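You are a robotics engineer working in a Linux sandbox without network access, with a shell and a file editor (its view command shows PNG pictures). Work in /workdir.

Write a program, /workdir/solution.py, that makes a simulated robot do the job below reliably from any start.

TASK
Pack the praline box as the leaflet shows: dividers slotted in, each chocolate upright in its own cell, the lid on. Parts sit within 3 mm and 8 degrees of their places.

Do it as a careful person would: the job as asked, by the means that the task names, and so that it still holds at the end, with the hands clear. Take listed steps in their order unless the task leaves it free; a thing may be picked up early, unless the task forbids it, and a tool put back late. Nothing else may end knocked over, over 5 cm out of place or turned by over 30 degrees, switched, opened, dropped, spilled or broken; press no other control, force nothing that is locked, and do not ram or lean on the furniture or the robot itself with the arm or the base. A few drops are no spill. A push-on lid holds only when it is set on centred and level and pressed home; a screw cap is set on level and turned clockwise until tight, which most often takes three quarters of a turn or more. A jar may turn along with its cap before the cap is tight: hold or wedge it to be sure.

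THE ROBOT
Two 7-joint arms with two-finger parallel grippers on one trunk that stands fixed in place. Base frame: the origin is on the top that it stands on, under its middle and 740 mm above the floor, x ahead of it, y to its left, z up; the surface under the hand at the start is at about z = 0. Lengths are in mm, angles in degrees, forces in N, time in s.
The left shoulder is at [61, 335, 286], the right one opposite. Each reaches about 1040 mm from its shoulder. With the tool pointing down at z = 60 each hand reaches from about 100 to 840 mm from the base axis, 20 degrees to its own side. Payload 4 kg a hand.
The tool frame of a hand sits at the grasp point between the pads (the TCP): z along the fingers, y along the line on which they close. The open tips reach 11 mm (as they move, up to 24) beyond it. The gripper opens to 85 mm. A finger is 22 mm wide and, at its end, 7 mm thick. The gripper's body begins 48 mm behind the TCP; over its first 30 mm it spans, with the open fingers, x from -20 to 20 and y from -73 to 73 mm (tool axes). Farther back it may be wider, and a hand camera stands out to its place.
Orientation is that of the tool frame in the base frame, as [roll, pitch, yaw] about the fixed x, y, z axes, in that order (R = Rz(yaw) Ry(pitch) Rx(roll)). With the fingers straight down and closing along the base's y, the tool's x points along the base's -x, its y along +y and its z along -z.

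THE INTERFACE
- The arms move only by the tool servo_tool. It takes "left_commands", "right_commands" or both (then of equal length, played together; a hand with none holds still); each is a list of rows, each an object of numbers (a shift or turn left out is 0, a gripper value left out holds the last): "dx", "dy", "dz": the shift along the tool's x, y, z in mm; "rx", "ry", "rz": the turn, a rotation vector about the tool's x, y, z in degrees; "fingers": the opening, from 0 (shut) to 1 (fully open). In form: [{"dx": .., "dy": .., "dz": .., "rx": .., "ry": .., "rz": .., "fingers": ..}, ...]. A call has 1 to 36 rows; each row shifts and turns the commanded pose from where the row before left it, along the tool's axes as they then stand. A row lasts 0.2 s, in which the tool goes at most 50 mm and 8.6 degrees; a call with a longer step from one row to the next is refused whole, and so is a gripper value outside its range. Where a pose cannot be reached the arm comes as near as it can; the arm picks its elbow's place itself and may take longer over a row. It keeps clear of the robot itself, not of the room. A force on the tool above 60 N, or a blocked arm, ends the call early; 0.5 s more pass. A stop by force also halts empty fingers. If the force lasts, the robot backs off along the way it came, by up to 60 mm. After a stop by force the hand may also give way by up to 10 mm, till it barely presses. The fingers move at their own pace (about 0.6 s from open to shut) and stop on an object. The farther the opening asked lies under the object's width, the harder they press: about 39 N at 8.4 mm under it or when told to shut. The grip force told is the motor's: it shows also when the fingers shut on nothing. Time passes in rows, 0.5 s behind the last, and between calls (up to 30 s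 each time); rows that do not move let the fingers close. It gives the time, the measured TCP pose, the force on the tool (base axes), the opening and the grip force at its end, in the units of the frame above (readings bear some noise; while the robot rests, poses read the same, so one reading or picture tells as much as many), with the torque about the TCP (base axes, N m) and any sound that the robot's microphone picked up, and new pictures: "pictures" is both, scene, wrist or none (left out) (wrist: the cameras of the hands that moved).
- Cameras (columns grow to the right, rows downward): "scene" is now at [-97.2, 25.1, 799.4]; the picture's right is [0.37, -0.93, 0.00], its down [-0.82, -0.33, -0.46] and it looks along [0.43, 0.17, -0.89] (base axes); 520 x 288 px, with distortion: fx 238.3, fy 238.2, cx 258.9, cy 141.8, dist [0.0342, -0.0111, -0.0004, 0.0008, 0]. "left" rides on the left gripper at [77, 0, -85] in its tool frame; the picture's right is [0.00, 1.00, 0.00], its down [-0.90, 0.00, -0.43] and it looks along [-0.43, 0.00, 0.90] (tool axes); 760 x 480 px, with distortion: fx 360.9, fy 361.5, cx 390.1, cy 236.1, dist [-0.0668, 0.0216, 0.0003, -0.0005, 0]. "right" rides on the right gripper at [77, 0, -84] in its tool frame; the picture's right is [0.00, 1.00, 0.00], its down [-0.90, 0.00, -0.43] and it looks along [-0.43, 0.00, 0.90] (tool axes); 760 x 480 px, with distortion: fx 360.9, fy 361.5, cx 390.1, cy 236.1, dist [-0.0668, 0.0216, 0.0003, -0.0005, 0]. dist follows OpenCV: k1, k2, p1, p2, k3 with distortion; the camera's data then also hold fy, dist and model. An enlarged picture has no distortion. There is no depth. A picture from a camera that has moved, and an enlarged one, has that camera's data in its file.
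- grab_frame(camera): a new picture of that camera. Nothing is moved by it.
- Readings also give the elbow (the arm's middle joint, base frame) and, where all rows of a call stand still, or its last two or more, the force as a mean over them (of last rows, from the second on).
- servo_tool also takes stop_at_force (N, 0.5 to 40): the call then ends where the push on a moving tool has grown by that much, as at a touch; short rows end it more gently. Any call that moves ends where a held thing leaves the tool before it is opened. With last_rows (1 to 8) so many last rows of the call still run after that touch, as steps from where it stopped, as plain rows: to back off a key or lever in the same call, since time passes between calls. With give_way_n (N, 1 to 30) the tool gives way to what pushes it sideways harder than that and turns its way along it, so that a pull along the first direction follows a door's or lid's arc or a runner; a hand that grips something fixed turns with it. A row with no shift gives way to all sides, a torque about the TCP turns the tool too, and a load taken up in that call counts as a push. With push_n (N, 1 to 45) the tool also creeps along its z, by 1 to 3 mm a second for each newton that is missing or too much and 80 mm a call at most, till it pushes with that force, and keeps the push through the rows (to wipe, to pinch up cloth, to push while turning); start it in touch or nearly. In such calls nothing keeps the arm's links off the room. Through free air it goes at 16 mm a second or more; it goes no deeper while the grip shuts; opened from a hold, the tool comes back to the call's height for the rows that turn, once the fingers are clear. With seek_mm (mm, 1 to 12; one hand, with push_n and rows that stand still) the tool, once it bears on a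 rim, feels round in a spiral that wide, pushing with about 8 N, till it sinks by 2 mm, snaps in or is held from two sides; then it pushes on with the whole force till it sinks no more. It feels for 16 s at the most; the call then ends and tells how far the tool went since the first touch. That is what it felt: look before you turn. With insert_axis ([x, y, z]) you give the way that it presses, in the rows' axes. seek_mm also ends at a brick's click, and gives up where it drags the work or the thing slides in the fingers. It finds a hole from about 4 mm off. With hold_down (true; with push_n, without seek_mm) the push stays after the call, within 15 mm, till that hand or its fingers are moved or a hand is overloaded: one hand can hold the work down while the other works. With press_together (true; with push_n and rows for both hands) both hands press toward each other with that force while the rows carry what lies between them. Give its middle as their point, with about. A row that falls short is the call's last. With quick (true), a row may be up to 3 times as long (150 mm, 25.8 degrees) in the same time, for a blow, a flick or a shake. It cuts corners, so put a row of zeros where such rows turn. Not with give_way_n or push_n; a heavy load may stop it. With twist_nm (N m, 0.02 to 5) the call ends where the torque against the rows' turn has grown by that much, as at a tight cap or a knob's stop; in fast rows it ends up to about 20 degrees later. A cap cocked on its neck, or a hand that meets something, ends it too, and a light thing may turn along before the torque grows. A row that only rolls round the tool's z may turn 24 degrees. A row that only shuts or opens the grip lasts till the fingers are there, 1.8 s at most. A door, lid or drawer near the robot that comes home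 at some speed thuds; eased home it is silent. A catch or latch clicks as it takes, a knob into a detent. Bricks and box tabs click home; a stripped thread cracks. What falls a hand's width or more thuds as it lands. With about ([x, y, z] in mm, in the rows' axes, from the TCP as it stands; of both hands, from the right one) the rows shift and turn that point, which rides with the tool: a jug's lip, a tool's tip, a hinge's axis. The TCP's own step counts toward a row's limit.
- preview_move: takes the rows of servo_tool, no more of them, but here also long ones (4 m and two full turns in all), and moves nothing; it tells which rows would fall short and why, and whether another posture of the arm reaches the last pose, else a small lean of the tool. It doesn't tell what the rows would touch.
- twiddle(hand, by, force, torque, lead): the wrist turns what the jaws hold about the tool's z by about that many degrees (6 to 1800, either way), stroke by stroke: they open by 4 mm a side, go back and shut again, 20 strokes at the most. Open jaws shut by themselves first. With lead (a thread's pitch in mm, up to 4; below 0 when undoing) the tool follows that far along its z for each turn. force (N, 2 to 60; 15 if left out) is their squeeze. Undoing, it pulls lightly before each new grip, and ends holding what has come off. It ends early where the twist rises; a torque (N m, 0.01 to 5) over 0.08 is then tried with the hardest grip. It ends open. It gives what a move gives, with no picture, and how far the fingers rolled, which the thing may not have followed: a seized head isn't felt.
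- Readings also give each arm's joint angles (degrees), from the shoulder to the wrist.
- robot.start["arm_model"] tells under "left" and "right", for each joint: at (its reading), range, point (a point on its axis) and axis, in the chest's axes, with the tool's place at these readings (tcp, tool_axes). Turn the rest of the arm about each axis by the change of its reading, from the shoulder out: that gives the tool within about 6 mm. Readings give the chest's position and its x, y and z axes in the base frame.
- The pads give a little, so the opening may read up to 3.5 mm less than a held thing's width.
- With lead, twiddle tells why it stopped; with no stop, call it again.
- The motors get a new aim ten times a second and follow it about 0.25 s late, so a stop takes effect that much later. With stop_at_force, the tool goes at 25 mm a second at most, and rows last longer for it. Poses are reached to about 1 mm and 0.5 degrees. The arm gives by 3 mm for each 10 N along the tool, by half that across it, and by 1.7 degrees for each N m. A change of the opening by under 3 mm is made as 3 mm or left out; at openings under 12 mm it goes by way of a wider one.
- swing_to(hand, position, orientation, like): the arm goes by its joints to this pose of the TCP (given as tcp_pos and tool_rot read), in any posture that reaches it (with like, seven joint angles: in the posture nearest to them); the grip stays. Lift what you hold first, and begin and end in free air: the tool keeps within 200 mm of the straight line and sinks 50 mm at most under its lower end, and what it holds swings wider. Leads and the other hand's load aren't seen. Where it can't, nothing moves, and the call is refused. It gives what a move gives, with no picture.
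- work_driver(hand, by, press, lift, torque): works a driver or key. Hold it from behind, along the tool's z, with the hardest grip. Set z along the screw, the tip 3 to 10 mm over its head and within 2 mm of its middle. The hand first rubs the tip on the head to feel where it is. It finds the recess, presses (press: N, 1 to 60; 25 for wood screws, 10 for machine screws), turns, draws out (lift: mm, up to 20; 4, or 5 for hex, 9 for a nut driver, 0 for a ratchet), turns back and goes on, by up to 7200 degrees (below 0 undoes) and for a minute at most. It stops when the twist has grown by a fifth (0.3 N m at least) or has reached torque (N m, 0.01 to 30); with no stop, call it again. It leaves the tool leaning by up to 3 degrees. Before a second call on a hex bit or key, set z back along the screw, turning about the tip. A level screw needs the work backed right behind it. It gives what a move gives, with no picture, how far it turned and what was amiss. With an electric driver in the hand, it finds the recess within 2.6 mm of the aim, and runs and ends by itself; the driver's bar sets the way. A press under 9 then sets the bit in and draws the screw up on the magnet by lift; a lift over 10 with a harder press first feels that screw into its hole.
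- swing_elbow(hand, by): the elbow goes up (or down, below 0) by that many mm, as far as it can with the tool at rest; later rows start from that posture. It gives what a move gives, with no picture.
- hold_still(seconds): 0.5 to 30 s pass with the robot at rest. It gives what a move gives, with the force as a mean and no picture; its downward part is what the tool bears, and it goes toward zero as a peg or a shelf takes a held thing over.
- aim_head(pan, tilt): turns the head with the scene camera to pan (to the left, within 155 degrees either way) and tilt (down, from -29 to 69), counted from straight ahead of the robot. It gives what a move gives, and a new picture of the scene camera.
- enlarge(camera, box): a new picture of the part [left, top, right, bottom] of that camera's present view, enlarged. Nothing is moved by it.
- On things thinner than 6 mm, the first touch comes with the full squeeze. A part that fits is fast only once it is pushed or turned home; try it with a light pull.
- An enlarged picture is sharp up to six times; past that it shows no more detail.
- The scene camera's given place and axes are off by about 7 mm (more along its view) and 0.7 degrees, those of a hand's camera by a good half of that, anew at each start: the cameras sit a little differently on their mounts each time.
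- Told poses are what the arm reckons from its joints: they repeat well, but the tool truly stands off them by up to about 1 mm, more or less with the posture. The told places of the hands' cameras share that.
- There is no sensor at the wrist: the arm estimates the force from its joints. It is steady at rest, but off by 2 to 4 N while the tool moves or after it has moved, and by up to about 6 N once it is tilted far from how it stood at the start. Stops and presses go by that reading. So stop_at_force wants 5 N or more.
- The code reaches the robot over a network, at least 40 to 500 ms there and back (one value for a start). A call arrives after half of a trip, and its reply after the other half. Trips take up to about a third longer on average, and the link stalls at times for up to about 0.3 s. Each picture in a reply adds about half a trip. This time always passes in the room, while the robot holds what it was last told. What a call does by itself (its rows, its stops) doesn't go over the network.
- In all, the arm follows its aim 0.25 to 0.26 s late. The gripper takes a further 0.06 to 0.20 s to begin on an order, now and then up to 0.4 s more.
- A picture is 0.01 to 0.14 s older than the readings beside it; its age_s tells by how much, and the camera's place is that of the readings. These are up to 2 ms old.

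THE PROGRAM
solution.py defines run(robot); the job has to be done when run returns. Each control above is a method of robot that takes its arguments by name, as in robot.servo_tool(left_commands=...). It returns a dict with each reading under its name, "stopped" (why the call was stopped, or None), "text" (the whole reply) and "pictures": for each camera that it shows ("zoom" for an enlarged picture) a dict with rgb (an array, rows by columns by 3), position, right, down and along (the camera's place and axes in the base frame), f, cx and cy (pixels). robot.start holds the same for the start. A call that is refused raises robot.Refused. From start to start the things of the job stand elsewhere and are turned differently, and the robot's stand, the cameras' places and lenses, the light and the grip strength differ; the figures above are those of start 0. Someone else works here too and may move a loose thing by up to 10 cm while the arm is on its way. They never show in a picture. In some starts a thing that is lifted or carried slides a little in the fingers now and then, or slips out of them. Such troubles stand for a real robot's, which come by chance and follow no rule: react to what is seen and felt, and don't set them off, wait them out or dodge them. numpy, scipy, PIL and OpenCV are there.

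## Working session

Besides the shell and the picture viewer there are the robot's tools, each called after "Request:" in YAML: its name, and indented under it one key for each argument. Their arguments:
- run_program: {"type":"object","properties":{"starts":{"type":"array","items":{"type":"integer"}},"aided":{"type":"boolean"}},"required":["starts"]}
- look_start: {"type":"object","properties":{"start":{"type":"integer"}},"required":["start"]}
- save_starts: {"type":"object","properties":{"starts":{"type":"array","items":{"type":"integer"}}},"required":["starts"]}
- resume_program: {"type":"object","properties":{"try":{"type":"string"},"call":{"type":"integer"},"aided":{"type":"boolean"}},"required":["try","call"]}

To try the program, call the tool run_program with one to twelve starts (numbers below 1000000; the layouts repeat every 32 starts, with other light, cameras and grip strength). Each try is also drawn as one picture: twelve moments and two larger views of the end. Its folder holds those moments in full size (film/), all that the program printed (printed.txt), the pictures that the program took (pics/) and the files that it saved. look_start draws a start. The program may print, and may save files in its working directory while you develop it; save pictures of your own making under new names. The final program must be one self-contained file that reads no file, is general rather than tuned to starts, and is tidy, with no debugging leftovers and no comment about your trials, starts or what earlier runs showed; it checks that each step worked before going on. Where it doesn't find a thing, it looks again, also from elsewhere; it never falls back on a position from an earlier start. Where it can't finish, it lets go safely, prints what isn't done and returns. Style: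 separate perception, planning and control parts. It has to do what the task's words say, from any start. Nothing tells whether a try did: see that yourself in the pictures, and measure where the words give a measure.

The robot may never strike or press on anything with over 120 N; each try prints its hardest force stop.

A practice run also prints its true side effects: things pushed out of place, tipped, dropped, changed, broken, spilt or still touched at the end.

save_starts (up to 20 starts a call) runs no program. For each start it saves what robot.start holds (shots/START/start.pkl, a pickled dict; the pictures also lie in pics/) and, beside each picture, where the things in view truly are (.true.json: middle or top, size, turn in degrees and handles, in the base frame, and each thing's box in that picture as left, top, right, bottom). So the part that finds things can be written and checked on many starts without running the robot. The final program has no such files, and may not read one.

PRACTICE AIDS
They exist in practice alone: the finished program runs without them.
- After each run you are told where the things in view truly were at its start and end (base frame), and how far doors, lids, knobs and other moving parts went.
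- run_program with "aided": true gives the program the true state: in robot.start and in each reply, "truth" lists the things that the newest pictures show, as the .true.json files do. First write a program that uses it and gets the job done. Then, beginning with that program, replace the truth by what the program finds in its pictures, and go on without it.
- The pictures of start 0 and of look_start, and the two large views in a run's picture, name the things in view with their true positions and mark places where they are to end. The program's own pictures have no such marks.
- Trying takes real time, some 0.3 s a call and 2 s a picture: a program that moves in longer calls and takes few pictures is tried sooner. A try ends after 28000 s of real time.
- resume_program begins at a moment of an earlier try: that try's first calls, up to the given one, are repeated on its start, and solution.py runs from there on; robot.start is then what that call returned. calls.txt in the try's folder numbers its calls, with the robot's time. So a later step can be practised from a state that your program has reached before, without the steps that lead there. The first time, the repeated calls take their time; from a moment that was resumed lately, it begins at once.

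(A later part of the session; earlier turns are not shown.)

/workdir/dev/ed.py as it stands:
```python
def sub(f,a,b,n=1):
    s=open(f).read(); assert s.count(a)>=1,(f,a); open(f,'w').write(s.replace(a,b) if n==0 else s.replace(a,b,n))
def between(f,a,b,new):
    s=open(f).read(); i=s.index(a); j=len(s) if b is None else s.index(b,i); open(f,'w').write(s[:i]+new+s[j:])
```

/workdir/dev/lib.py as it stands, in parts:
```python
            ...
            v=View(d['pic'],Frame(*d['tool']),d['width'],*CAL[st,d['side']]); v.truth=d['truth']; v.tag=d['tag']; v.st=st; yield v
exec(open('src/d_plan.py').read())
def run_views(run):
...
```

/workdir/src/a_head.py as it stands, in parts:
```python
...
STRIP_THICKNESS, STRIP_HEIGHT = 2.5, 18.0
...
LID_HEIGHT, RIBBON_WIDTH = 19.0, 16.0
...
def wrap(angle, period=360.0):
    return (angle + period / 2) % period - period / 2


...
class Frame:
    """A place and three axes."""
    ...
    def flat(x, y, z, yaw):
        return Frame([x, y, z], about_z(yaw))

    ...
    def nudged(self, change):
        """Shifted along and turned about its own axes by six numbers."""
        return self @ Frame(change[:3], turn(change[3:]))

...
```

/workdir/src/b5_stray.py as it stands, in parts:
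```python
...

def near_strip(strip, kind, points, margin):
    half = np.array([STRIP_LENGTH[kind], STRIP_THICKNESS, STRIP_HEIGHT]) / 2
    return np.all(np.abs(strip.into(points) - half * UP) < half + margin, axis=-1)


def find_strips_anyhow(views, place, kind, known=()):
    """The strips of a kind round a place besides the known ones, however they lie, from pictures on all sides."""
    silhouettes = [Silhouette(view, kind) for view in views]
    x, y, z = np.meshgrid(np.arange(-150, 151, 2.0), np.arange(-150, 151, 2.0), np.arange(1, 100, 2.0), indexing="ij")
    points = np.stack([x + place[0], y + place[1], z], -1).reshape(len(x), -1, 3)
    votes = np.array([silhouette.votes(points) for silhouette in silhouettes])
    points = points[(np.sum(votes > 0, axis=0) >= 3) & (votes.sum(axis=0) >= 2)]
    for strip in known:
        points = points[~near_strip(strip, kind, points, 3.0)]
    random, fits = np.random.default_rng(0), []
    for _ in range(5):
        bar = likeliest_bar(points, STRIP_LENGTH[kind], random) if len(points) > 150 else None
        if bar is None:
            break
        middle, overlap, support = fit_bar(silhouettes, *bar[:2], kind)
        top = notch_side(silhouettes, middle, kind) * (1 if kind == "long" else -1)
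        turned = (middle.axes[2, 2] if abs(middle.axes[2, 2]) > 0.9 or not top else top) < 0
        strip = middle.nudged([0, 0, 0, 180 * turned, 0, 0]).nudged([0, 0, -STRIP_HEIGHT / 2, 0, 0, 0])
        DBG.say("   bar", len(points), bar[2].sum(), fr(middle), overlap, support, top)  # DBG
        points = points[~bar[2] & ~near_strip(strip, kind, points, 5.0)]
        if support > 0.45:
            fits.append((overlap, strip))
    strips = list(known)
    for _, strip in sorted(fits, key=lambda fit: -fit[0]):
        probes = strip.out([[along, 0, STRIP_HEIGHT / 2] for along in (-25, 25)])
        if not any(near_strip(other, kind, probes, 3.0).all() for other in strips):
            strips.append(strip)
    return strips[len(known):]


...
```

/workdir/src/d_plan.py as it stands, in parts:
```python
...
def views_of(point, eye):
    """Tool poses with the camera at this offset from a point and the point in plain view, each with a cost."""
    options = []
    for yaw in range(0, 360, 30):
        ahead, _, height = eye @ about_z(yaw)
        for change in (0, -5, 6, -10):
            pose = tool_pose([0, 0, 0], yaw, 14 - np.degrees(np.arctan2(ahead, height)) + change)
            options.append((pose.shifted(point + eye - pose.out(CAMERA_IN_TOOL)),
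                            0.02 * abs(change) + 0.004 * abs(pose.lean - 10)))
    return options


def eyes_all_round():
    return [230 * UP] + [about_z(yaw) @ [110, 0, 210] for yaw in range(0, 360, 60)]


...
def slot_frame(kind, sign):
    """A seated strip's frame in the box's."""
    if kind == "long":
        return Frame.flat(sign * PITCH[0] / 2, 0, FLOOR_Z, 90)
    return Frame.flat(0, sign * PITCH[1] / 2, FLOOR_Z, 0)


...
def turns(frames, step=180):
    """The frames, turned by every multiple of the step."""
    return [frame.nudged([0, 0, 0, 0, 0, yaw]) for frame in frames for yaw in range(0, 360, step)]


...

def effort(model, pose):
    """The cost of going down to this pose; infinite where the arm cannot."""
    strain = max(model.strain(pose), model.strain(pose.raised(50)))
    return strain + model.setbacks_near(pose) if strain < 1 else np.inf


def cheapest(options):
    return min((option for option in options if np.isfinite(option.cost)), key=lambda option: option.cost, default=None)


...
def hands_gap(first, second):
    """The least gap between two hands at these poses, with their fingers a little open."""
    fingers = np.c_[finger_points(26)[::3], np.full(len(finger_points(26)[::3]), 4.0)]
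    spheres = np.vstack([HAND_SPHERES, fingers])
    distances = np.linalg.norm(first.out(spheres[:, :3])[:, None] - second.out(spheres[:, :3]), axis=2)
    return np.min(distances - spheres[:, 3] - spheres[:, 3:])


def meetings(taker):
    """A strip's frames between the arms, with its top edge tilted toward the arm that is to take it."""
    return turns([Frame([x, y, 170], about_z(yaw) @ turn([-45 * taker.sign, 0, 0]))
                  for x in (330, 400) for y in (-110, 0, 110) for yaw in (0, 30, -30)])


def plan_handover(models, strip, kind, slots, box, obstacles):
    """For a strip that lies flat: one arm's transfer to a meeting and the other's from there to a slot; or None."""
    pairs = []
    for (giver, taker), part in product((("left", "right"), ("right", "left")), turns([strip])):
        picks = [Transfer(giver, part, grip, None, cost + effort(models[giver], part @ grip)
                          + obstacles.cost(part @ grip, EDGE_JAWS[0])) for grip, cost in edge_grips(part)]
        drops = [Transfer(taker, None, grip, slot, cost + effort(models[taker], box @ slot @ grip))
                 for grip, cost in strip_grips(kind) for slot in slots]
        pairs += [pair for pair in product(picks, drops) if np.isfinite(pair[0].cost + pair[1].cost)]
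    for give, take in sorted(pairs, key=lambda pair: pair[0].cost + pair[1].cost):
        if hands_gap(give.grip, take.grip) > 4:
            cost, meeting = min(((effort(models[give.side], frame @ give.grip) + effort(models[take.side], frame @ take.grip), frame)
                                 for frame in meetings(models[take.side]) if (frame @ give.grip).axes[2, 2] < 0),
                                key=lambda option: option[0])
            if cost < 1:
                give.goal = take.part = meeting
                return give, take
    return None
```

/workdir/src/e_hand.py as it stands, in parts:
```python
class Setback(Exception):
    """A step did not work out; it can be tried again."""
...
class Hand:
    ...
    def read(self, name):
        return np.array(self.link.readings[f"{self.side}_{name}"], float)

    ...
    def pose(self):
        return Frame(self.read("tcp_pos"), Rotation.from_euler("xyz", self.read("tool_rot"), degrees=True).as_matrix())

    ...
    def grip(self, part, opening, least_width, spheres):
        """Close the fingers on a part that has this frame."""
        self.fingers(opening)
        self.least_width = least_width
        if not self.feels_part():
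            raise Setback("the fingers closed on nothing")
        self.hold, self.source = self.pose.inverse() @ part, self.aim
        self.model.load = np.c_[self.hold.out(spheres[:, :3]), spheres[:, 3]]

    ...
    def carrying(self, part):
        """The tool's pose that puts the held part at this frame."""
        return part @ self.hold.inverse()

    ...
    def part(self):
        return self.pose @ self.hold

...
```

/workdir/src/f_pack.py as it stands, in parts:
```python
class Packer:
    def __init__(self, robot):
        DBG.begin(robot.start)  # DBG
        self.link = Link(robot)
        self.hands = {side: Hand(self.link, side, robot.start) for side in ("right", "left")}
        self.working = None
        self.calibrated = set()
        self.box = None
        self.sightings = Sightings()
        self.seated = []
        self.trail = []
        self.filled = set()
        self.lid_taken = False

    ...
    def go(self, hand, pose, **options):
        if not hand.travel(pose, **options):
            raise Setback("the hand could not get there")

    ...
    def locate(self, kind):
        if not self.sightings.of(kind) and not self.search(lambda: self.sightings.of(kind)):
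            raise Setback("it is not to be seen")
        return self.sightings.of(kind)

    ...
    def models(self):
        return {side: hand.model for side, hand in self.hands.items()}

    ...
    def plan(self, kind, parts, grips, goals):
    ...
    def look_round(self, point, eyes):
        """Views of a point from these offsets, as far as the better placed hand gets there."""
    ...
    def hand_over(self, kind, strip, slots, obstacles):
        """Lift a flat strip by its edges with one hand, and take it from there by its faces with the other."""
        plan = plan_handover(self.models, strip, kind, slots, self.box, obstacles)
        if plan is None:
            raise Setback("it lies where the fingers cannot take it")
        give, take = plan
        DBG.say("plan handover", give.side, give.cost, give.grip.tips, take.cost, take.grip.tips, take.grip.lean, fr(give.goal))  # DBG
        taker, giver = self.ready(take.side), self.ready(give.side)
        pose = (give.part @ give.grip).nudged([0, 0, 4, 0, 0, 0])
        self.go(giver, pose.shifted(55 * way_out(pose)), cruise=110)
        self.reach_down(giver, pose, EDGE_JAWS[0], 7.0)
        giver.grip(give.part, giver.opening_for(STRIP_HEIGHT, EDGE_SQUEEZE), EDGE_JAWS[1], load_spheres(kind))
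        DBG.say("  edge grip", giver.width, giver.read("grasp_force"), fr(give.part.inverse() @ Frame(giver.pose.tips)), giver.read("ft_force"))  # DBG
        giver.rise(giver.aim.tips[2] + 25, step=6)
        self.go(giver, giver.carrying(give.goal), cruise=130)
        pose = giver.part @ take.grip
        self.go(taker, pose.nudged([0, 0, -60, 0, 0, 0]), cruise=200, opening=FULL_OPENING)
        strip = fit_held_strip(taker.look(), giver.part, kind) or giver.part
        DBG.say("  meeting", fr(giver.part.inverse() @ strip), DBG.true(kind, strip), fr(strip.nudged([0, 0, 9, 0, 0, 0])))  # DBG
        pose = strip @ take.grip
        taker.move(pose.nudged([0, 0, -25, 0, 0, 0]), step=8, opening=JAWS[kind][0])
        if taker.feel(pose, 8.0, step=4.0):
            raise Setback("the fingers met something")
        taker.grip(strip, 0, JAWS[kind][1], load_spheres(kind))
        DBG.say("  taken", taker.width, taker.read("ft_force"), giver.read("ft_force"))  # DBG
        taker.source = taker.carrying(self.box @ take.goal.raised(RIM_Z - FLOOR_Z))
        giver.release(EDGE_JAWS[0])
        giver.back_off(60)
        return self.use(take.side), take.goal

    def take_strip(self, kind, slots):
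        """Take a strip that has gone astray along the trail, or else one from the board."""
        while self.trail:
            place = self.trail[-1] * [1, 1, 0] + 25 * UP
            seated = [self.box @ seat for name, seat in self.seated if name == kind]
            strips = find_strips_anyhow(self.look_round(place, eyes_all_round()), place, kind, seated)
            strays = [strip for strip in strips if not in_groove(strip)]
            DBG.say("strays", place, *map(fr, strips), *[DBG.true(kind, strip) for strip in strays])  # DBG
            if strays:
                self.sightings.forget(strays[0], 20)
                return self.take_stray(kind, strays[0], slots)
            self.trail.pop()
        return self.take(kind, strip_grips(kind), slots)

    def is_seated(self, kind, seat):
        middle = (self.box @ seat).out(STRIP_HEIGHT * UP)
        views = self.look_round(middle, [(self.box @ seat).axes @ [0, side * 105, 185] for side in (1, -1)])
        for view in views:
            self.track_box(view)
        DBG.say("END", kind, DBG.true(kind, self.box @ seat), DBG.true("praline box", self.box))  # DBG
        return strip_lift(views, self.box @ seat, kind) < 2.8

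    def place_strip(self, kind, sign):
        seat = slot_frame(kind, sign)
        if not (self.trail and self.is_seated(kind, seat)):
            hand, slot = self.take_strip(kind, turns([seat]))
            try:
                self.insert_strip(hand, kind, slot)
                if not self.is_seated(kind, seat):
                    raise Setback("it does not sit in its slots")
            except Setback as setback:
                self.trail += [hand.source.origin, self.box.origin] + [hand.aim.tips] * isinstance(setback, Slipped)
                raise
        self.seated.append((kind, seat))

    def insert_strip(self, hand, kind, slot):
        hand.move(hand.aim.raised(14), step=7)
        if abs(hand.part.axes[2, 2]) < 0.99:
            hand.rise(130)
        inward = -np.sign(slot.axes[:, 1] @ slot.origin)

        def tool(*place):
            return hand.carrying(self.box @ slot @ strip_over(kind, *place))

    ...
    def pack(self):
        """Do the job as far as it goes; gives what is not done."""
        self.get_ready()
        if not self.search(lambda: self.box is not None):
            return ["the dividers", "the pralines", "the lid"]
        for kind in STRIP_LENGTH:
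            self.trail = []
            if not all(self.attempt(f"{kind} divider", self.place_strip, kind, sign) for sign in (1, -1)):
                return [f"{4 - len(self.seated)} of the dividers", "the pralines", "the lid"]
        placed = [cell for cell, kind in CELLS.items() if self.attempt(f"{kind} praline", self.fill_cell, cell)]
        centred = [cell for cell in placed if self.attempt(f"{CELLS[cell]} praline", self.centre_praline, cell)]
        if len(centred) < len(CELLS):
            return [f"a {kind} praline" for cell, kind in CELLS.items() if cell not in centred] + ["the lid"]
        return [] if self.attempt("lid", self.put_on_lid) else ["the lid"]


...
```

Request:
run_program:
  starts: [138,131,150,151,152,153]
  aided: true

```text
start 138: the program ran to its end; ended at 761 s after 364 calls; force stops 0; side effects: none; picture: runs/028_start138/film.png
truly, at the start (base frame, mm): long divider strip middle [163.0, 325.0, 22.0], turned -102.0 degrees; long divider strip middle [196.0, 319.0, 22.0], turned -102.0 degrees; short divider strip middle [228.0, 312.0, 22.0], turned -102.0 degrees; short divider strip middle [260.0, 306.0, 22.0], turned -102.0 degrees; ribboned lid middle [361.0, 285.0, 38.0], turned -102.0 degrees; cherry bonbon middle [279.0, -285.0, 16.0], turned -82.0 degrees; pistachio praline middle [303.0, -443.0, 16.0], turned -42.0 degrees; white truffle middle [291.0, -364.0, 16.0], turned -2.0 degrees; hazelnut praline middle [370.0, -352.0, 16.0], turned 38.0 degrees; foil bonbon middle [382.0, -432.0, 16.0], turned 78.0 degrees; hazelnut praline middle [358.0, -273.0, 16.0], turned 118.0 degrees; white truffle middle [222.0, -375.0, 16.0], turned 158.0 degrees; pistachio praline middle [233.0,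 -454.0, 16.0], turned -162.0 degrees; cherry bonbon middle [210.0, -295.0, 16.0], turned -122.0 degrees; praline leaflet middle [603.0, -101.0, 133.0], turned -92.0 degrees; praline tray middle [311.0, -361.0, 6.0], turned -82.0 degrees
truly, at the end (base frame, mm): long divider strip middle [162.0, 327.0, 22.0], turned -102.0 degrees; long divider strip middle [303.0, -16.0, 31.0], turned 90.0 degrees; short divider strip middle [226.0, 313.0, 22.0], turned -102.0 degrees; short divider strip middle [258.0, 306.0, 22.0], turned -102.0 degrees; ribboned lid middle [361.0, 286.0, 38.0], turned -102.0 degrees; cherry bonbon middle [279.0, -285.0, 16.0], turned -82.0 degrees; pistachio praline middle [303.0, -443.0, 16.0], turned -42.0 degrees; white truffle middle [291.0, -364.0, 16.0], turned -2.0 degrees; hazelnut praline middle [370.0, -352.0, 16.0], turned 38.0 degrees; foil bonbon middle [382.0, -432.0, 16.0], turned 78.0 degrees; hazelnut praline middle [358.0, -273.0, 16.0], turned 118.0 degrees; white truffle middle [222.0, -375.0, 16.0], turned 158.0 degrees; pistachio praline middle [233.0, -454.0, 16.0], turned -162.0 degrees; cherry bonbon middle [210.0, -295.0, 16.0], turned -122.0 degrees
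long divider: test drop
long divider: it lies where the fingers cannot take it
long divider: the fingers met something
long divider: the fingers met something
long divider: the fingers met something
long divider: the hand could not get there
long divider: the fingers met something
undone ['3 of the dividers', 'the pralines', 'the lid']

start 131: the program ran to its end; ended at 693 s after 292 calls; force stops 0; side effects: none; picture: runs/028_start131/film.png
truly, at the start (base frame, mm): long divider strip middle [91.0, 624.0, 22.0], turned -109.0 degrees; long divider strip middle [123.0, 613.0, 22.0], turned -109.0 degrees; short divider strip middle [154.0, 603.0, 22.0], turned -109.0 degrees; short divider strip middle [185.0, 592.0, 22.0], turned -109.0 degrees; ribboned lid middle [283.0, 559.0, 38.0], turned -109.0 degrees; cherry bonbon middle [200.0, -31.0, 16.0], turned -87.0 degrees; pistachio praline middle [210.0, -191.0, 16.0], turned -47.0 degrees; white truffle middle [205.0, -111.0, 16.0], turned -7.0 degrees; hazelnut praline middle [285.0, -106.0, 16.0], turned 33.0 degrees; foil bonbon middle [289.0, -186.0, 16.0], turned 73.0 degrees; hazelnut praline middle [280.0, -26.0, 16.0], turned 113.0 degrees; white truffle middle [135.0, -115.0, 16.0], turned 153.0 degrees; pistachio praline middle [140.0, -195.0, 16.0], turned -167.0 degrees; cherry bonbon middle [130.0, -35.0, 16.0], turned -127.0 degrees; praline leaflet middle [529.0, 225.0, 133.0], turned -86.0 degrees; divider board middle [217.0, 581.0, 10.0], turned -109.0 degrees
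truly, at the end (base frame, mm): ribboned lid middle [275.0, 234.0, 52.0], turned 90.0 degrees; cherry bonbon middle [200.0, -31.0, 16.0], turned -87.0 degrees; pistachio praline middle [210.0, -191.0, 16.0], turned -47.0 degrees; white truffle middle [205.0, -111.0, 16.0], turned -7.0 degrees; hazelnut praline middle [285.0, -106.0, 16.0], turned 33.0 degrees; foil bonbon middle [289.0, -186.0, 16.0], turned 73.0 degrees; hazelnut praline middle [280.0, -26.0, 16.0], turned 113.0 degrees; white truffle middle [135.0, -115.0, 16.0], turned 153.0 degrees; pistachio praline middle [140.0, -195.0, 16.0], turned -167.0 degrees; cherry bonbon middle [130.0, -35.0, 16.0], turned -127.0 degrees; divider board middle [217.0, 581.0, 10.0], turned -109.0 degrees; mould cup board middle [295.0, -920.0, 10.0], turned -90.0 degrees
short divider: test drop
short divider: test drop
lid: test drop
undone []

start 150: the program ran to its end; ended at 1015 s after 461 calls; force stops 0; side effects: none; picture: runs/028_start150/film.png
truly, at the start (base frame, mm): long divider strip middle [194.0, 281.0, 22.0], turned -84.0 degrees; long divider strip middle [227.0, 285.0, 22.0], turned -84.0 degrees; short divider strip middle [260.0, 288.0, 22.0], turned -84.0 degrees; short divider strip middle [293.0, 292.0, 22.0], turned -84.0 degrees; ribboned lid middle [395.0, 304.0, 38.0], turned -84.0 degrees; cherry bonbon middle [309.0, -229.0, 16.0], turned -96.0 degrees; pistachio praline middle [293.0, -389.0, 16.0], turned -56.0 degrees; white truffle middle [301.0, -309.0, 16.0], turned -16.0 degrees; hazelnut praline middle [381.0, -317.0, 16.0], turned 24.0 degrees; foil bonbon middle [372.0, -397.0, 16.0], turned 64.0 degrees; hazelnut praline middle [389.0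, -238.0, 16.0], turned 104.0 degrees; white truffle middle [231.0, -302.0, 16.0], turned 144.0 degrees; pistachio praline middle [223.0, -381.0, 16.0], turned -176.0 degrees; cherry bonbon middle [240.0, -222.0, 16.0], turned -136.0 degrees; praline tray middle [321.0, -311.0, 6.0], turned -96.0 degrees; praline leaflet middle [610.0, -59.0, 133.0], turned -92.0 degrees
truly, at the end (base frame, mm): long divider strip middle [348.0, -14.0, 31.0], turned 90.0 degrees; long divider strip middle [304.0, -14.0, 31.0], turned -90.0 degrees; short divider strip middle [325.0, 10.0, 31.0], turned -180.0 degrees; short divider strip middle [326.0, -38.0, 31.0], turned -180.0 degrees; ribboned lid middle [326.0, -14.0, 52.0], turned -90.0 degrees; cherry bonbon middle [309.0, -229.0, 16.0], turned -96.0 degrees; pistachio praline middle [293.0, -389.0, 16.0], turned -56.0 degrees; white truffle middle [301.0, -309.0, 16.0], turned -16.0 degrees; hazelnut praline middle [381.0, -317.0, 16.0], turned 24.0 degrees; foil bonbon middle [372.0, -397.0, 16.0], turned 64.0 degrees; hazelnut praline middle [389.0, -238.0, 16.0], turned 104.0 degrees; white truffle middle [231.0, -302.0, 16.0], turned 144.0 degrees; pistachio praline middle [223.0, -381.0, 16.0], turned -176.0 degrees; cherry bonbon middle [240.0, -222.0, 16.0], turned -136.0 degrees
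long divider: test drop
long divider: the fingers met something
short divider: test drop
short divider: test drop
lid: test drop
undone []

start 151: the program ran to its end; ended at 633 s after 321 calls; force stops 0; side effects: none; picture: runs/028_start151/film.png
truly, at the start (base frame, mm): long divider strip middle [209.0, 388.0, 22.0], turned -84.0 degrees; long divider strip middle [242.0, 391.0, 22.0], turned -84.0 degrees; short divider strip middle [275.0, 394.0, 22.0], turned -84.0 degrees; short divider strip middle [308.0, 397.0, 22.0], turned -84.0 degrees; ribboned lid middle [410.0, 407.0, 38.0], turned -84.0 degrees; cherry bonbon middle [286.0, -166.0, 16.0], turned -74.0 degrees; pistachio praline middle [331.0, -319.0, 16.0], turned -34.0 degrees; white truffle middle [309.0, -242.0, 16.0], turned 6.0 degrees; hazelnut praline middle [385.0, -220.0, 16.0], turned 46.0 degrees; foil bonbon middle [408.0, -297.0, 16.0], turned 86.0 degrees; hazelnut praline middle [363.0, -143.0, 16.0], turned 126.0 degrees; white truffle middle [241.0, -262.0, 16.0], turned 166.0 degrees; pistachio praline middle [264.0, -339.0, 16.0], turned -154.0 degrees; cherry bonbon middle [219.0, -185.0, 16.0], turned -114.0 degrees; praline leaflet middle [629.0, 85.0, 133.0], turned -90.0 degrees; praline box middle [325.0, 85.0, 34.0], turned -90.0 degrees
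truly, at the end (base frame, mm): long divider strip middle [258.0, 320.0, 21.0], turned -77.0 degrees; long divider strip middle [348.0, 84.0, 31.0], turned -90.0 degrees; short divider strip middle [274.0, 394.0, 22.0], turned -84.0 degrees; short divider strip middle [307.0, 397.0, 22.0], turned -84.0 degrees; ribboned lid middle [409.0, 407.0, 38.0], turned -84.0 degrees; cherry bonbon middle [286.0, -166.0, 16.0], turned -74.0 degrees; pistachio praline middle [331.0, -319.0, 16.0], turned -34.0 degrees; white truffle middle [309.0, -242.0, 16.0], turned 6.0 degrees; hazelnut praline middle [385.0, -220.0, 16.0], turned 46.0 degrees; foil bonbon middle [408.0, -297.0, 16.0], turned 86.0 degrees; hazelnut praline middle [363.0, -143.0, 16.0], turned 126.0 degrees; white truffle middle [241.0, -262.0, 16.0], turned 166.0 degrees; pistachio praline middle [264.0, -339.0, 16.0], turned -154.0 degrees; cherry bonbon middle [219.0, -185.0, 16.0], turned -114.0 degrees; divider board middle [340.0, 400.0, 10.0], turned -84.0 degrees
long divider: test drop
long divider: the fingers closed on nothing
long divider: the fingers closed on nothing
long divider: the fingers closed on nothing
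long divider: the fingers closed on nothing
long divider: the fingers closed on nothing
undone ['3 of the dividers', 'the pralines', 'the lid']

start 152: the program ran to its end; ended at 870 s after 469 calls; force stops 0; side effects: none; picture: runs/028_start152/film.png
truly, at the start (base frame, mm): long divider strip middle [192.0, 316.0, 22.0], turned -93.0 degrees; long divider strip middle [225.0, 315.0, 22.0], turned -93.0 degrees; short divider strip middle [258.0, 313.0, 22.0], turned -93.0 degrees; short divider strip middle [291.0, 312.0, 22.0], turned -93.0 degrees; ribboned lid middle [394.0, 307.0, 38.0], turned -93.0 degrees; cherry bonbon middle [291.0, -233.0, 16.0], turned -97.0 degrees; pistachio praline middle [273.0, -392.0, 16.0], turned -57.0 degrees; white truffle middle [282.0, -313.0, 16.0], turned -17.0 degrees; hazelnut praline middle [362.0, -322.0, 16.0], turned 23.0 degrees; foil bonbon middle [352.0, -401.0, 16.0], turned 63.0 degrees; hazelnut praline middle [371.0, -242.0, 16.0], turned 103.0 degrees; white truffle middle [213.0, -304.0, 16.0], turned 143.0 degrees; pistachio praline middle [203.0, -384.0, 16.0], turned -177.0 degrees; cherry bonbon middle [222.0, -225.0, 16.0], turned -137.0 degrees; praline leaflet middle [595.0, 33.0, 133.0], turned -90.0 degrees; praline box middle [325.0, -15.0, 34.0], turned -90.0 degrees
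truly, at the end (base frame, mm): ribboned lid middle [326.0, -14.0, 52.0], turned 90.0 degrees; cherry bonbon middle [291.0, -233.0, 16.0], turned -97.0 degrees; pistachio praline middle [273.0, -392.0, 16.0], turned -57.0 degrees; white truffle middle [282.0, -313.0, 16.0], turned -17.0 degrees; hazelnut praline middle [362.0, -322.0, 16.0], turned 23.0 degrees; foil bonbon middle [352.0, -401.0, 16.0], turned 63.0 degrees; hazelnut praline middle [371.0, -242.0, 16.0], turned 103.0 degrees; white truffle middle [213.0, -304.0, 16.0], turned 143.0 degrees; pistachio praline middle [203.0, -384.0, 16.0], turned -177.0 degrees; cherry bonbon middle [222.0, -225.0, 16.0], turned -137.0 degrees
long divider: test drop
long divider: the fingers met something
long divider: test drop
long divider: the fingers closed on nothing
short divider: test drop
lid: test drop
undone []

start 153: the program ran to its end; ended at 457 s after 283 calls; force stops 0; side effects: none; picture: runs/028_start153/film.png
truly, at the start (base frame, mm): long divider strip middle [147.0, 63.0, 22.0], turned -79.0 degrees; long divider strip middle [179.0, 69.0, 22.0], turned -79.0 degrees; short divider strip middle [212.0, 75.0, 22.0], turned -79.0 degrees; short divider strip middle [244.0, 82.0, 22.0], turned -79.0 degrees; ribboned lid middle [345.0, 101.0, 38.0], turned -79.0 degrees; cherry bonbon middle [266.0, -480.0, 16.0], turned -99.0 degrees; pistachio praline middle [242.0, -638.0, 16.0], turned -59.0 degrees; white truffle middle [254.0, -559.0, 16.0], turned -19.0 degrees; hazelnut praline middle [333.0, -571.0, 16.0], turned 21.0 degrees; foil bonbon middle [321.0, -651.0, 16.0], turned 61.0 degrees; hazelnut praline middle [345.0, -492.0, 16.0], turned 101.0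 degrees; white truffle middle [185.0, -549.0, 16.0], turned 141.0 degrees; pistachio praline middle [173.0, -628.0, 16.0], turned -179.0 degrees; cherry bonbon middle [197.0, -470.0, 16.0], turned -139.0 degrees; praline tray middle [274.0, -562.0, 6.0], turned -99.0 degrees; praline leaflet middle [589.0, -267.0, 133.0], turned -93.0 degrees
truly, at the end (base frame, mm): ribboned lid middle [326.0, -215.0, 52.0], turned 90.0 degrees; cherry bonbon middle [266.0, -480.0, 16.0], turned -99.0 degrees; pistachio praline middle [242.0, -638.0, 16.0], turned -59.0 degrees; white truffle middle [254.0, -559.0, 16.0], turned -19.0 degrees; hazelnut praline middle [333.0, -571.0, 16.0], turned 21.0 degrees; foil bonbon middle [321.0, -651.0, 16.0], turned 61.0 degrees; hazelnut praline middle [345.0, -492.0, 16.0], turned 101.0 degrees; white truffle middle [185.0, -549.0, 16.0], turned 141.0 degrees; pistachio praline middle [173.0, -628.0, 16.0], turned -179.0 degrees; cherry bonbon middle [197.0, -470.0, 16.0], turned -139.0 degrees; praline tray middle [274.0, -562.0, 6.0], turned -99.0 degrees; spacer sleeve middle [110.0, 940.0, 32.0], turned -90.0 degrees; fountain parts board middle [120.0, 940.0, 10.0], turned -90.0 degrees
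long divider: test drop
short divider: test drop
lid: test drop
undone []
```

```bash
cd /workdir; for s in 138 151 152 150; do echo == $s; grep -E 'FALL|SETBACK|SLIP|ODD|strays|plan|touch|grip|meeting|taken|SHORT|END lid' runs/028_start$s/log.txt | cut -c1-190 | head -34; done
```

```text
== 138
[47 95] plan long right 0.73 [15.    0.    9.76] 77.91 -5.0 -90.0
[55 111]   grip 2.3 24.7 (17.2 -0.2 33.6 | -179.9 4.9 0.2) [ 1.1 -0.1  0.8]
[58 116] FALL long route (299.6 74.5 76.9 | -19.8 0.2 88.1)
[59 117] SETBACK long divider test drop
[63 122]    ODD long divider strip [290.0, 87.0, 38.0] -95.0 92
[81 147] strays [296.76  90.22  25.  ] (297.8 87.1 38.6 | -91.4 29.9 85.0) TRUE 290 87 38 y-95 t92
[81 147] plan handover right 0.0 [0. 0. 9.] 0.47 [30.    0.    9.76] -5.0 (330.0 -110.0 170.0 | -45.0 0.0 0.0)
[107 213]   edge grip 18.2 24.7 (-0.6 1.9 8.1 | 106.2 85.5 -13.7) [ 0.4 -0.4  0.5]
[115 231]   meeting (-0.0 -1.6 0.0 | -0.0 0.0 -1.2) TRUE 332 -105 176 y179 t45 (331.1 -105.0 178.3 | -45.0 -0.7 -0.9)
[118 237]   taken 2.3 [-0.1  1.8  0.4] [-0.4  0.4  0.6]
[155 296] strays [296.76  90.22  25.  ]
[170 321] strays [324.34 -13.8   25.  ]
[187 352] strays [198.21 335.04  25.  ] (371.1 289.2 35.8 | -70.8 0.3 78.2) (162.5 323.8 13.0 | -0.0 -0.1 78.4) TRUE 163 325 22 y-102 t0
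[187 352] SETBACK long divider it lies where the fingers cannot take it
[211 402] strays [198.21 335.04  25.  ] (371.3 289.5 35.2 | -70.1 0.5 78.3) (162.6 324.3 12.9 | -0.0 -0.1 78.4) TRUE 163 325 22 y-102 t0
[211 402] plan handover left 0.42 [42.  0.  9.] 0.01 [0.   0.   9.76] 5.0 (400.0 0.0 170.0 | -45.0 0.0 180.0)
[218 426]   touch (0.6 0.8 -13.1 | -0.3 -0.0 -0.3) [-1.2 -0.1  1.4]
[218 426] SETBACK long divider the fingers met something
[247 476] strays [198.21 335.04  25.  ] (371.9 287.8 35.8 | -70.6 0.2 78.1) (162.5 324.1 13.0 | -0.0 0.0 78.4) TRUE 163 325 22 y-102 t0
[247 476] plan handover left 0.42 [42.  0.  9.] 0.01 [0.   0.   9.76] 5.0 (400.0 0.0 170.0 | -45.0 0.0 180.0)
[256 505]   touch (-0.8 -0.6 -12.0 | 0.0 -0.3 -0.2) [-1.8 -0.4  1.7]
[256 505] SETBACK long divider the fingers met something
[281 554] strays [198.21 335.04  25.  ] (371.4 289.9 35.8 | -71.4 0.1 77.9) (162.5 324.0 13.1 | -0.0 -0.2 78.4) TRUE 163 325 22 y-102 t0
[281 554] plan handover right 0.45 [42.  0.  9.] 0.01 [0.   0.   9.76] 5.0 (400.0 0.0 170.0 | 45.0 0.0 180.0)
[286 582] SHORT right [168.59  12.97] None [ 50.   67.9 -53.4   3.7  46.3 111.7  20. ] [ 53.31  65.79   0.    34.5  -16.79  87.91  26.43]
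[291 592]   touch (0.5 -0.2 -11.9 | -0.2 0.3 0.1) [ 0.4 -0.4  3.7]
[291 592] SETBACK long divider the fingers met something
[317 640] strays [198.21 335.04  25.  ] (372.7 290.3 36.0 | -71.4 0.2 78.2) (162.9 326.1 12.8 | -0.0 -0.0 78.4) TRUE 163 325 22 y-102 t0
[317 640] plan handover right 0.51 [42.  0.  9.] 0.01 [0.   0.   9.76] 5.0 (400.0 0.0 170.0 | 45.0 0.0 180.0)
[321 664] SHORT right [55.05  6.51] None [  49.8   66.5   46.9    1.6  -46.   112.3 -148.9] [  51.02   68.16    0.      0.     -5.94  114.76 -154.43]
[323 668] SETBACK long divider the hand could not get there
[326 671] SHORT right [15.05  1.34] None [  53.3   66.5    1.1   12.   -18.5  108.8 -159.6] [  53.35   65.5     0.     11.42  -17.54  108.93 -159.86]
[350 721] strays [198.21 335.04  25.  ] (370.1 287.3 35.7 | -70.7 0.3 77.8) (160.7 325.3 12.8 | -0.0 -0.2 78.1) TRUE 162 327 22 y-102 t0
[350 721] plan handover left 0.52 [-52.   0.   9.] 0.01 [0.   0.   9.76] 5.0 (330.0 0.0 170.0 | -45.0 0.0 180.0)
== 151
[45 85] plan long right 0.13 [ 0.    0.   11.65] 95.96 15.0 90.0
[54 99]   grip 2.2 28.8 (-7.0 -0.8 33.0 | 180.0 -14.9 -0.3) [-1.   0.8  2.8]
[89 160] plan long right 0.2 [ 0.    0.   10.71] 95.7 10.0 90.0
[99 178]   grip 2.2 28.9 (-4.4 1.5 32.5 | 179.9 -9.9 0.1) [1.1 0.1 3.8]
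[105 186] FALL long route (255.0 316.5 75.8 | -19.5 -0.7 91.2)
[106 187] SETBACK long divider test drop
[110 192] SHORT right [84.3  19.19] stopped in row 5 (left hand): the arm was blocked (arm near the other arm); the commanded pose is now the measured one [ 74.5  44.4 -13.4  66.4  22.5  59.
[115 196]    ODD long divider strip [244.0, 317.0, 21.0] -88.0 90
[152 257] strays [252.22 316.27  25.  ] (254.3 317.4 22.6 | 98.8 -0.1 -87.7) (420.1 402.1 35.4 | 69.7 -0.2 -84.5) TRUE 244 317 21 y-88 t90 TRUE 244 317 21 y-88 t90
[152 257] plan handover right 0.54 [52.  0.  9.] 0.01 [0.   0.   9.76] 5.0 (400.0 0.0 170.0 | 45.0 0.0 180.0)
[159 285] SHORT right [6.23 0.67] None [ 71.8  52.3 -12.   65.3  20.6  62.5   3.2] [77.72 51.56  0.   66.31  9.8  60.42  9.89]
[162 290]   touch (-0.5 0.4 -5.7 | 0.2 0.2 -0.4) [-1.  -0.6  0.8]
[164 292] SETBACK long divider the fingers closed on nothing
[168 296]    ODD long divider strip [246.0, 317.0, 21.0] -86.0 90
[192 339] strays [252.22 316.27  25.  ] (255.8 318.0 22.6 | 98.0 -0.4 -86.0) (419.9 402.4 35.9 | 70.1 -0.1 -84.3) TRUE 246 317 21 y-86 t90 TRUE 246 317 21 y-86 t90
[192 339] plan handover right 1.38 [42.  0.  9.] 0.01 [0.   0.   9.76] 5.0 (400.0 0.0 170.0 | 45.0 0.0 180.0)
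[198 367]   touch (1.1 -0.1 -5.4 | 0.1 -0.0 -0.3) [-1.8 -0.3  0.8]
[200 369] SETBACK long divider the fingers closed on nothing
[204 377]    ODD long divider strip [247.0, 318.0, 21.0] -85.0 90
[230 421] strays [252.22 316.27  25.  ] (257.3 318.4 22.5 | 98.5 -0.3 -84.7) (420.4 401.7 35.4 | -70.4 0.3 95.5) TRUE 247 318 21 y-85 t90 TRUE 247 318 21 y-85 t90
[230 421] plan handover right 1.29 [42.  0.  9.] 0.01 [0.   0.   9.76] 5.0 (400.0 0.0 170.0 | 45.0 0.0 180.0)
[238 452]   touch (0.7 -2.1 -5.5 | 0.0 0.3 0.0) [-0.4 -0.7  1.9]
[241 455] SETBACK long divider the fingers closed on nothing
[245 462]    ODD long divider strip [252.0, 318.0, 21.0] -81.0 90
[268 505] strays [252.22 316.27  25.  ] (261.5 319.4 22.5 | 99.7 -0.2 -81.5) (420.5 400.3 35.7 | 71.5 -0.2 -84.5) TRUE 252 318 21 y-81 t90 TRUE 252 318 21 y-81 t90
[268 505] plan handover right 1.02 [-42.   0.   9.] 0.01 [0.   0.   9.76] 5.0 (400.0 110.0 170.0 | -45.0 0.0 0.0)
[273 533]   touch (-0.6 0.1 -6.8 | -0.3 -0.2 -0.1) [-1.1 -1.1  2. ]
[275 535] SETBACK long divider the fingers closed on nothing
[279 539]    ODD long divider strip [254.0, 319.0, 21.0] -80.0 90
[303 581] strays [252.22 316.27  25.  ] (263.5 320.1 22.5 | 97.9 -0.3 -80.0) (420.4 400.8 35.5 | 70.0 -0.5 -84.7) TRUE 254 319 21 y-80 t90 TRUE 254 319 21 y-80 t90
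[303 581] plan handover right 0.79 [42.  0.  9.] 0.01 [0.   0.   9.76] 5.0 (400.0 0.0 170.0 | 45.0 0.0 180.0)
[311 612]   touch (1.1 -1.7 -5.2 | -0.2 0.1 0.1) [-1.4 -0.2  1.5]
[314 615] SETBACK long divider the fingers closed on nothing
[318 622]    ODD long divider strip [258.0, 320.0, 21.0] -77.0 90
== 152
[44 83] plan long right 0.01 [0.   0.   9.76] 87.28 5.0 90.0
[54 99]   grip 2.4 19.3 (-2.9 0.7 33.3 | -179.9 -5.2 -0.1) [-0.2  0.   1.1]
[57 105] FALL long in (351.1 -12.3 51.9 | 0.1 -0.0 90.3)
[58 106] SETBACK long divider test drop
[62 110]    ODD long divider strip [350.0, -11.0, 45.0] -90.0 11
[80 134] strays [350.3  -13.34  25.  ] (351.1 -9.8 35.3 | 0.0 10.9 -89.8) TRUE 350 -11 45 y-90 t11
[80 134] plan stray right 0.01 [0.   0.   9.76] 5.0
[84 145]   grip 2.4 19.3 (-1.6 0.5 32.6 | -180.0 -5.2 -0.2) [-1.2  0.3  0.5]
[119 195] strays [350.3  -13.34  25.  ]
[133 211] strays [325.82 -15.57  25.  ]
[165 265] strays [226.44 312.13  25.  ] (403.5 313.9 36.1 | -69.9 -0.2 87.6) (192.6 317.8 13.3 | -0.0 -0.1 -92.5) TRUE 192 316 22 y-93 t0
[165 265] plan handover left 0.42 [42.  0.  9.] 0.01 [0.   0.   9.76] 5.0 (400.0 0.0 170.0 | -45.0 0.0 180.0)
[175 291]   touch (-1.0 0.3 -11.0 | -0.2 -0.1 0.1) [-0.5  1.   3.8]
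[175 291] SETBACK long divider the fingers met something
[198 331] strays [226.44 312.13  25.  ] (192.7 317.8 13.3 | 0.0 -0.1 -92.5)
[200 345] plan long right 0.66 [0.   0.   9.76] 86.81 5.0 90.0
[208 359]   grip 2.4 19.4 (-2.0 -0.2 32.0 | 180.0 -4.9 -0.0) [ 0.1 -0.5  0.3]
[211 365] FALL long route (280.8 177.8 76.9 | -20.0 -0.5 86.7)
[212 366] SETBACK long divider test drop
[216 371]    ODD long divider strip [271.0, 179.0, 21.0] -93.0 90
[234 392] strays [276.89 178.13  25.  ] (281.1 177.6 20.1 | 80.2 0.4 -92.5) TRUE 271 179 21 y-93 t90
[234 392] plan handover right 0.42 [-42.   0.   9.] 0.01 [0.   0.   9.76] 5.0 (330.0 0.0 170.0 | 45.0 0.0 180.0)
[244 426]   touch (-0.9 -0.5 -5.8 | -0.0 -0.1 0.2) [-0.5  0.5  1.5]
[246 428] SETBACK long divider the fingers closed on nothing
[250 432]    ODD long divider strip [270.0, 179.0, 21.0] -92.0 90
[270 457] strays [276.89 178.13  25.  ] (280.4 177.9 20.0 | -80.4 -0.5 88.7) TRUE 270 179 21 y-92 t90
[270 457] plan handover left 0.42 [-42.   0.   9.] 0.01 [0.   0.   9.76] 5.0 (330.0 0.0 170.0 | -45.0 0.0 180.0)
[280 486]   edge grip 18.1 16.7 (-41.0 5.1 10.8 | 7.3 80.4 -82.1) [ 0.7 -0.9  0.4]
[291 523]   meeting (-0.0 2.4 0.0 | -0.0 0.0 0.4) TRUE 328 -7 175 y0 t55 (329.2 -7.4 173.0 | -45.1 -0.3 -179.8)
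[295 529]   taken 3.6 [-2.   3.   3.2] [ 1.2  1.  -2. ]
[310 559] SHORT right [140.47 130.85] None [ -17.6   52.5 -111.6   79.2   53.2  117.4  175.5] [ 39.54  16.71   0.    75.56   1.26  83.4  -16.29]
[325 583] plan short right 0.01 [0.   0.   9.76] 87.46 5.0 0.0
[334 599]   grip 2.4 19.5 (-1.4 -0.5 32.0 | -179.9 -5.0 -0.1) [-0.4  1.2  1.3]
[351 622] plan short right 0.01 [0.   0.   9.76] 87.35 5.0 180.0
== 150
[44 102] plan long right 0.01 [0.   0.   9.76] 97.03 5.0 90.0
[52 119]   grip 2.4 15.8 (-1.8 0.8 32.3 | 179.9 -5.0 0.2) [ 2.1 -0.5  3.1]
[55 125] FALL long route (324.8 97.8 77.5 | -19.7 -0.2 91.0)
[56 126] SETBACK long divider test drop
[60 132]    ODD long divider strip [316.0, 100.0, 41.0] -87.0 89
[81 170] strays [321.22  98.02  25.  ] (326.8 100.5 40.6 | 86.4 -15.6 -87.0) TRUE 316 100 41 y-87 t89
[81 170] plan handover right 0.42 [-42.   0.   9.] 0.01 [0.   0.   9.76] 5.0 (330.0 0.0 170.0 | 45.0 0.0 180.0)
[106 241]   edge grip 18.0 21.2 (-42.3 -3.9 7.0 | -31.2 86.0 43.1) [ 0.8 -0.5 -0.7]
[114 269]   meeting (0.0 0.3 0.0 | 0.0 0.0 -0.5) TRUE 331 6 175 y179 t47 (331.3 6.7 176.5 | 45.1 0.2 179.5)
[117 275]   taken 2.8 [0.4 0.9 1.7] [ 0.9 -0.1 -3.9]
[139 322] SHORT left [130.72  22.45] None [ 35.1  79.6 -96.5  87.4  78.4 117.4 175.5] [  48.51   39.6     0.     80.62   -2.03   59.21 -107.48]
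[141 325] SHORT left [77.66  0.88] None [ 35.1  76.6 -96.6  87.1  76.  117.4 175.1] [  70.63   32.71    0.     81.45   15.8    79.91 -135.61]
[164 383] strays [321.22  98.02  25.  ]
[179 412] strays [326.21 -15.35  25.  ]
[192 441] strays [196.03 279.09  25.  ] (389.5 310.9 39.4 | 52.2 -0.4 6.4) (227.5 286.8 14.0 | 0.0 0.4 -83.5) TRUE 227 285 22 y-84 t0
[192 441] plan handover left 0.42 [42.  0.  9.] 0.01 [0.   0.   9.76] 5.0 (330.0 0.0 170.0 | 45.0 0.0 0.0)
[199 466]   touch (-0.9 1.6 -6.9 | -0.1 -0.4 0.0) [-1.1  2.9  5.2]
[199 466] SETBACK long divider the fingers met something
[223 516] strays [196.03 279.09  25.  ] (227.5 287.0 13.7 | -0.0 0.3 -83.5)
[224 527] plan long right 0.13 [0.   0.   9.76] 96.58 5.0 90.0
[231 543]   grip 2.4 15.8 (-1.5 -0.2 33.1 | -179.9 -5.0 0.1) [0.7 2.2 0.1]
[248 574] plan short right 0.01 [0.   0.   9.76] 96.57 5.0 0.0
[255 590]   grip 2.4 15.6 (-2.2 0.2 32.3 | -179.8 -4.9 -0.2) [1.7 1.  1. ]
[258 594] FALL short route (271.2 269.1 76.0 | -0.1 -0.1 89.2)
[259 596] SETBACK short divider test drop
[283 638] strays [270.92 269.7   25.  ] (272.0 269.5 19.4 | 0.0 -0.2 89.0) (294.9 292.9 13.0 | -0.0 0.0 -83.6) TRUE 270 270 29 y-91 t0
[283 638] plan stray right 0.13 [0.   0.   9.76] 5.0
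[287 651]   grip 2.4 16.2 (-2.0 -0.6 32.9 | 179.9 -5.1 0.1) [0.2 0.4 0.3]
[321 709] strays [270.92 269.7   25.  ] (294.9 292.8 12.9 | -0.0 -0.1 -83.6)
[337 740] strays [326.75 -14.5   25.  ]
[351 765] strays [262.01 286.68  25.  ] (295.0 291.7 12.8 | 0.0 -0.1 96.5)
[351 765] plan short right 0.01 [0.   0.   9.76] 96.96 5.0 0.0
[359 787]   grip 2.4 15.3 (-2.2 0.5 32.6 | -179.7 -4.8 -0.0) [-1.1  1.6 -0.8]
[362 795] FALL short over (314.9 -18.6 65.9 | 19.8 -0.4 1.4)
```

```bash
cd /workdir && cat > /tmp/e.py <<'E'
exec(open('dev/ed.py').read())
f='src/b5_stray.py'
sub(f,'''        strip = middle.nudged([0, 0, 0, 180 * turned, 0, 0]).nudged([0, 0, -STRIP_HEIGHT / 2, 0, 0, 0])
''','''        strip = squared_up(middle.nudged([0, 0, 0, 180 * turned, 0, 0])).nudged([0, 0, -STRIP_HEIGHT / 2, 0, 0, 0])
''')
sub(f,'def near_strip','''def squared_up(middle):
    """The frame of a strip that nearly lies flat or stands on edge, rolled to do so exactly."""
    roll = wrap(np.degrees(np.arctan2(middle.axes[2, 1], middle.axes[2, 2])), 90)
    return middle.nudged([0, 0, 0, -roll, 0, 0]) if abs(roll) < 14 else middle


def ribbons(lid):
    """The lid's ribbons as the flat strips that they look like."""
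    return [(lid @ Frame.flat(0, 0, LID_HEIGHT - 1, yaw)).nudged([0, STRIP_HEIGHT / 2, 0, 90, 0, 0]) for yaw in (0, 90)]


def near_strip''')
f='src/d_plan.py'
between(f,'    for give, take in sorted(pairs',None,'''    options = []
    for give, take in sorted(pairs, key=lambda pair: pair[0].cost + pair[1].cost):
        if hands_gap(give.grip, take.grip) > 4:
            for meeting in meetings(models[take.side]):
                poses = [(models[transfer.side], meeting @ transfer.grip) for transfer in (give, take)]
                if all(pose.axes[2, 2] < 0 for _, pose in poses):
                    cost = give.cost + take.cost + sum(effort(model, pose) + 0.005 * abs(pose.yaw) for model, pose in poses)
                    options.append(Handover(give, take, meeting, cost))
        if len(options) > 700:
            break
    return cheapest(options)
''')
sub(f,'''def effort(''','''class Handover:
    """One arm's transfer of a strip to a meeting, and the other's from there."""

    def __init__(self, give, take, meeting, cost):
        self.give, self.take, self.meeting, self.cost = give, take, meeting, cost


def effort(''')
sub(f,'"""For a strip that lies flat: one arm\'s transfer to a meeting and the other\'s from there to a slot; or None."""','"""The cheapest handover that brings a flat strip to one of the slots, or None."""')
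f='src/f_pack.py'
sub(f,'give, take = plan\n','give, take = plan.give, plan.take\n')
sub(f,'give.goal','plan.meeting',0)
sub(f,'''            seated = [self.box @ seat for name, seat in self.seated if name == kind]
            strips = find_strips_anyhow(self.look_round(place, eyes_all_round()), place, kind, seated)
''','''            known = [self.box @ seat for name, seat in self.seated if name == kind]
            known += ribbons(self.locate("lid")[0]) if kind == "long" else []
            strips = find_strips_anyhow(self.look_round(place, eyes_all_round()), place, kind, known)
''')
between(f,'    def place_strip','    def insert_strip','''    def place_strip(self, kind, sign):
        """Put a strip into its slots; after a setback the trail tells where it may have got to."""
        seat = slot_frame(kind, sign)
        if not (self.trail and self.is_seated(kind, seat)):
            hand, slot = self.take_strip(kind, turns([seat]))
            self.trail = [hand.source.tips, self.box.origin]
            try:
                self.insert_strip(hand, kind, slot)
            except Slipped:
                self.trail.append(hand.aim.tips)
                raise
            if not self.is_seated(kind, seat):
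                raise Setback("it does not sit in its slots")
        self.seated.append((kind, seat))
        self.trail = []

''')
sub(f,'''            self.trail = []
            if not all(''','''            if not all(''')
sub(f,'''        self.go(giver, giver.carrying(plan.meeting), cruise=130)
''','''        self.trail.append(plan.meeting.origin)
        self.go(giver, giver.carrying(plan.meeting), cruise=130)
''')
sub(f,'''        self.trail.append(plan.meeting.origin)
''','''        self.trail[-1:-1] = [plan.meeting.origin, (plan.meeting.origin + give.part.origin) / 2]
''')
sub('src/e_hand.py','''            raise Setback("the fingers closed on nothing")''','''            self.model.missed.append(self.aim)
            raise Setback("the fingers closed on nothing")''')
E
python3 /tmp/e.py; python3 build.py dev/x20.py; sed -n '/def take_stray/,/def insert_strip/p' src/f_pack.py | grep -v DBG | tail -42
```

```text
2028 lines
        giver.release(EDGE_JAWS[0])
        giver.back_off(60)
        return self.use(take.side), take.goal

    def take_strip(self, kind, slots):
        """Take a strip that has gone astray along the trail, or else one from the board."""
        while self.trail:
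            place = self.trail[-1] * [1, 1, 0] + 25 * UP
            known = [self.box @ seat for name, seat in self.seated if name == kind]
            known += ribbons(self.locate("lid")[0]) if kind == "long" else []
            strips = find_strips_anyhow(self.look_round(place, eyes_all_round()), place, kind, known)
            strays = [strip for strip in strips if not in_groove(strip)]
            if strays:
                self.sightings.forget(strays[0], 20)
                return self.take_stray(kind, strays[0], slots)
            self.trail.pop()
        return self.take(kind, strip_grips(kind), slots)

    def is_seated(self, kind, seat):
        middle = (self.box @ seat).out(STRIP_HEIGHT * UP)
        views = self.look_round(middle, [(self.box @ seat).axes @ [0, side * 105, 185] for side in (1, -1)])
        for view in views:
            self.track_box(view)
        return strip_lift(views, self.box @ seat, kind) < 2.8

    def place_strip(self, kind, sign):
        """Put a strip into its slots; after a setback the trail tells where it may have got to."""
        seat = slot_frame(kind, sign)
        if not (self.trail and self.is_seated(kind, seat)):
            hand, slot = self.take_strip(kind, turns([seat]))
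            self.trail = [hand.source.tips, self.box.origin]
            try:
                self.insert_strip(hand, kind, slot)
            except Slipped:
                self.trail.append(hand.aim.tips)
                raise
            if not self.is_seated(kind, seat):
                raise Setback("it does not sit in its slots")
        self.seated.append((kind, seat))
        self.trail = []

    def insert_strip(self, hand, kind, slot):
```

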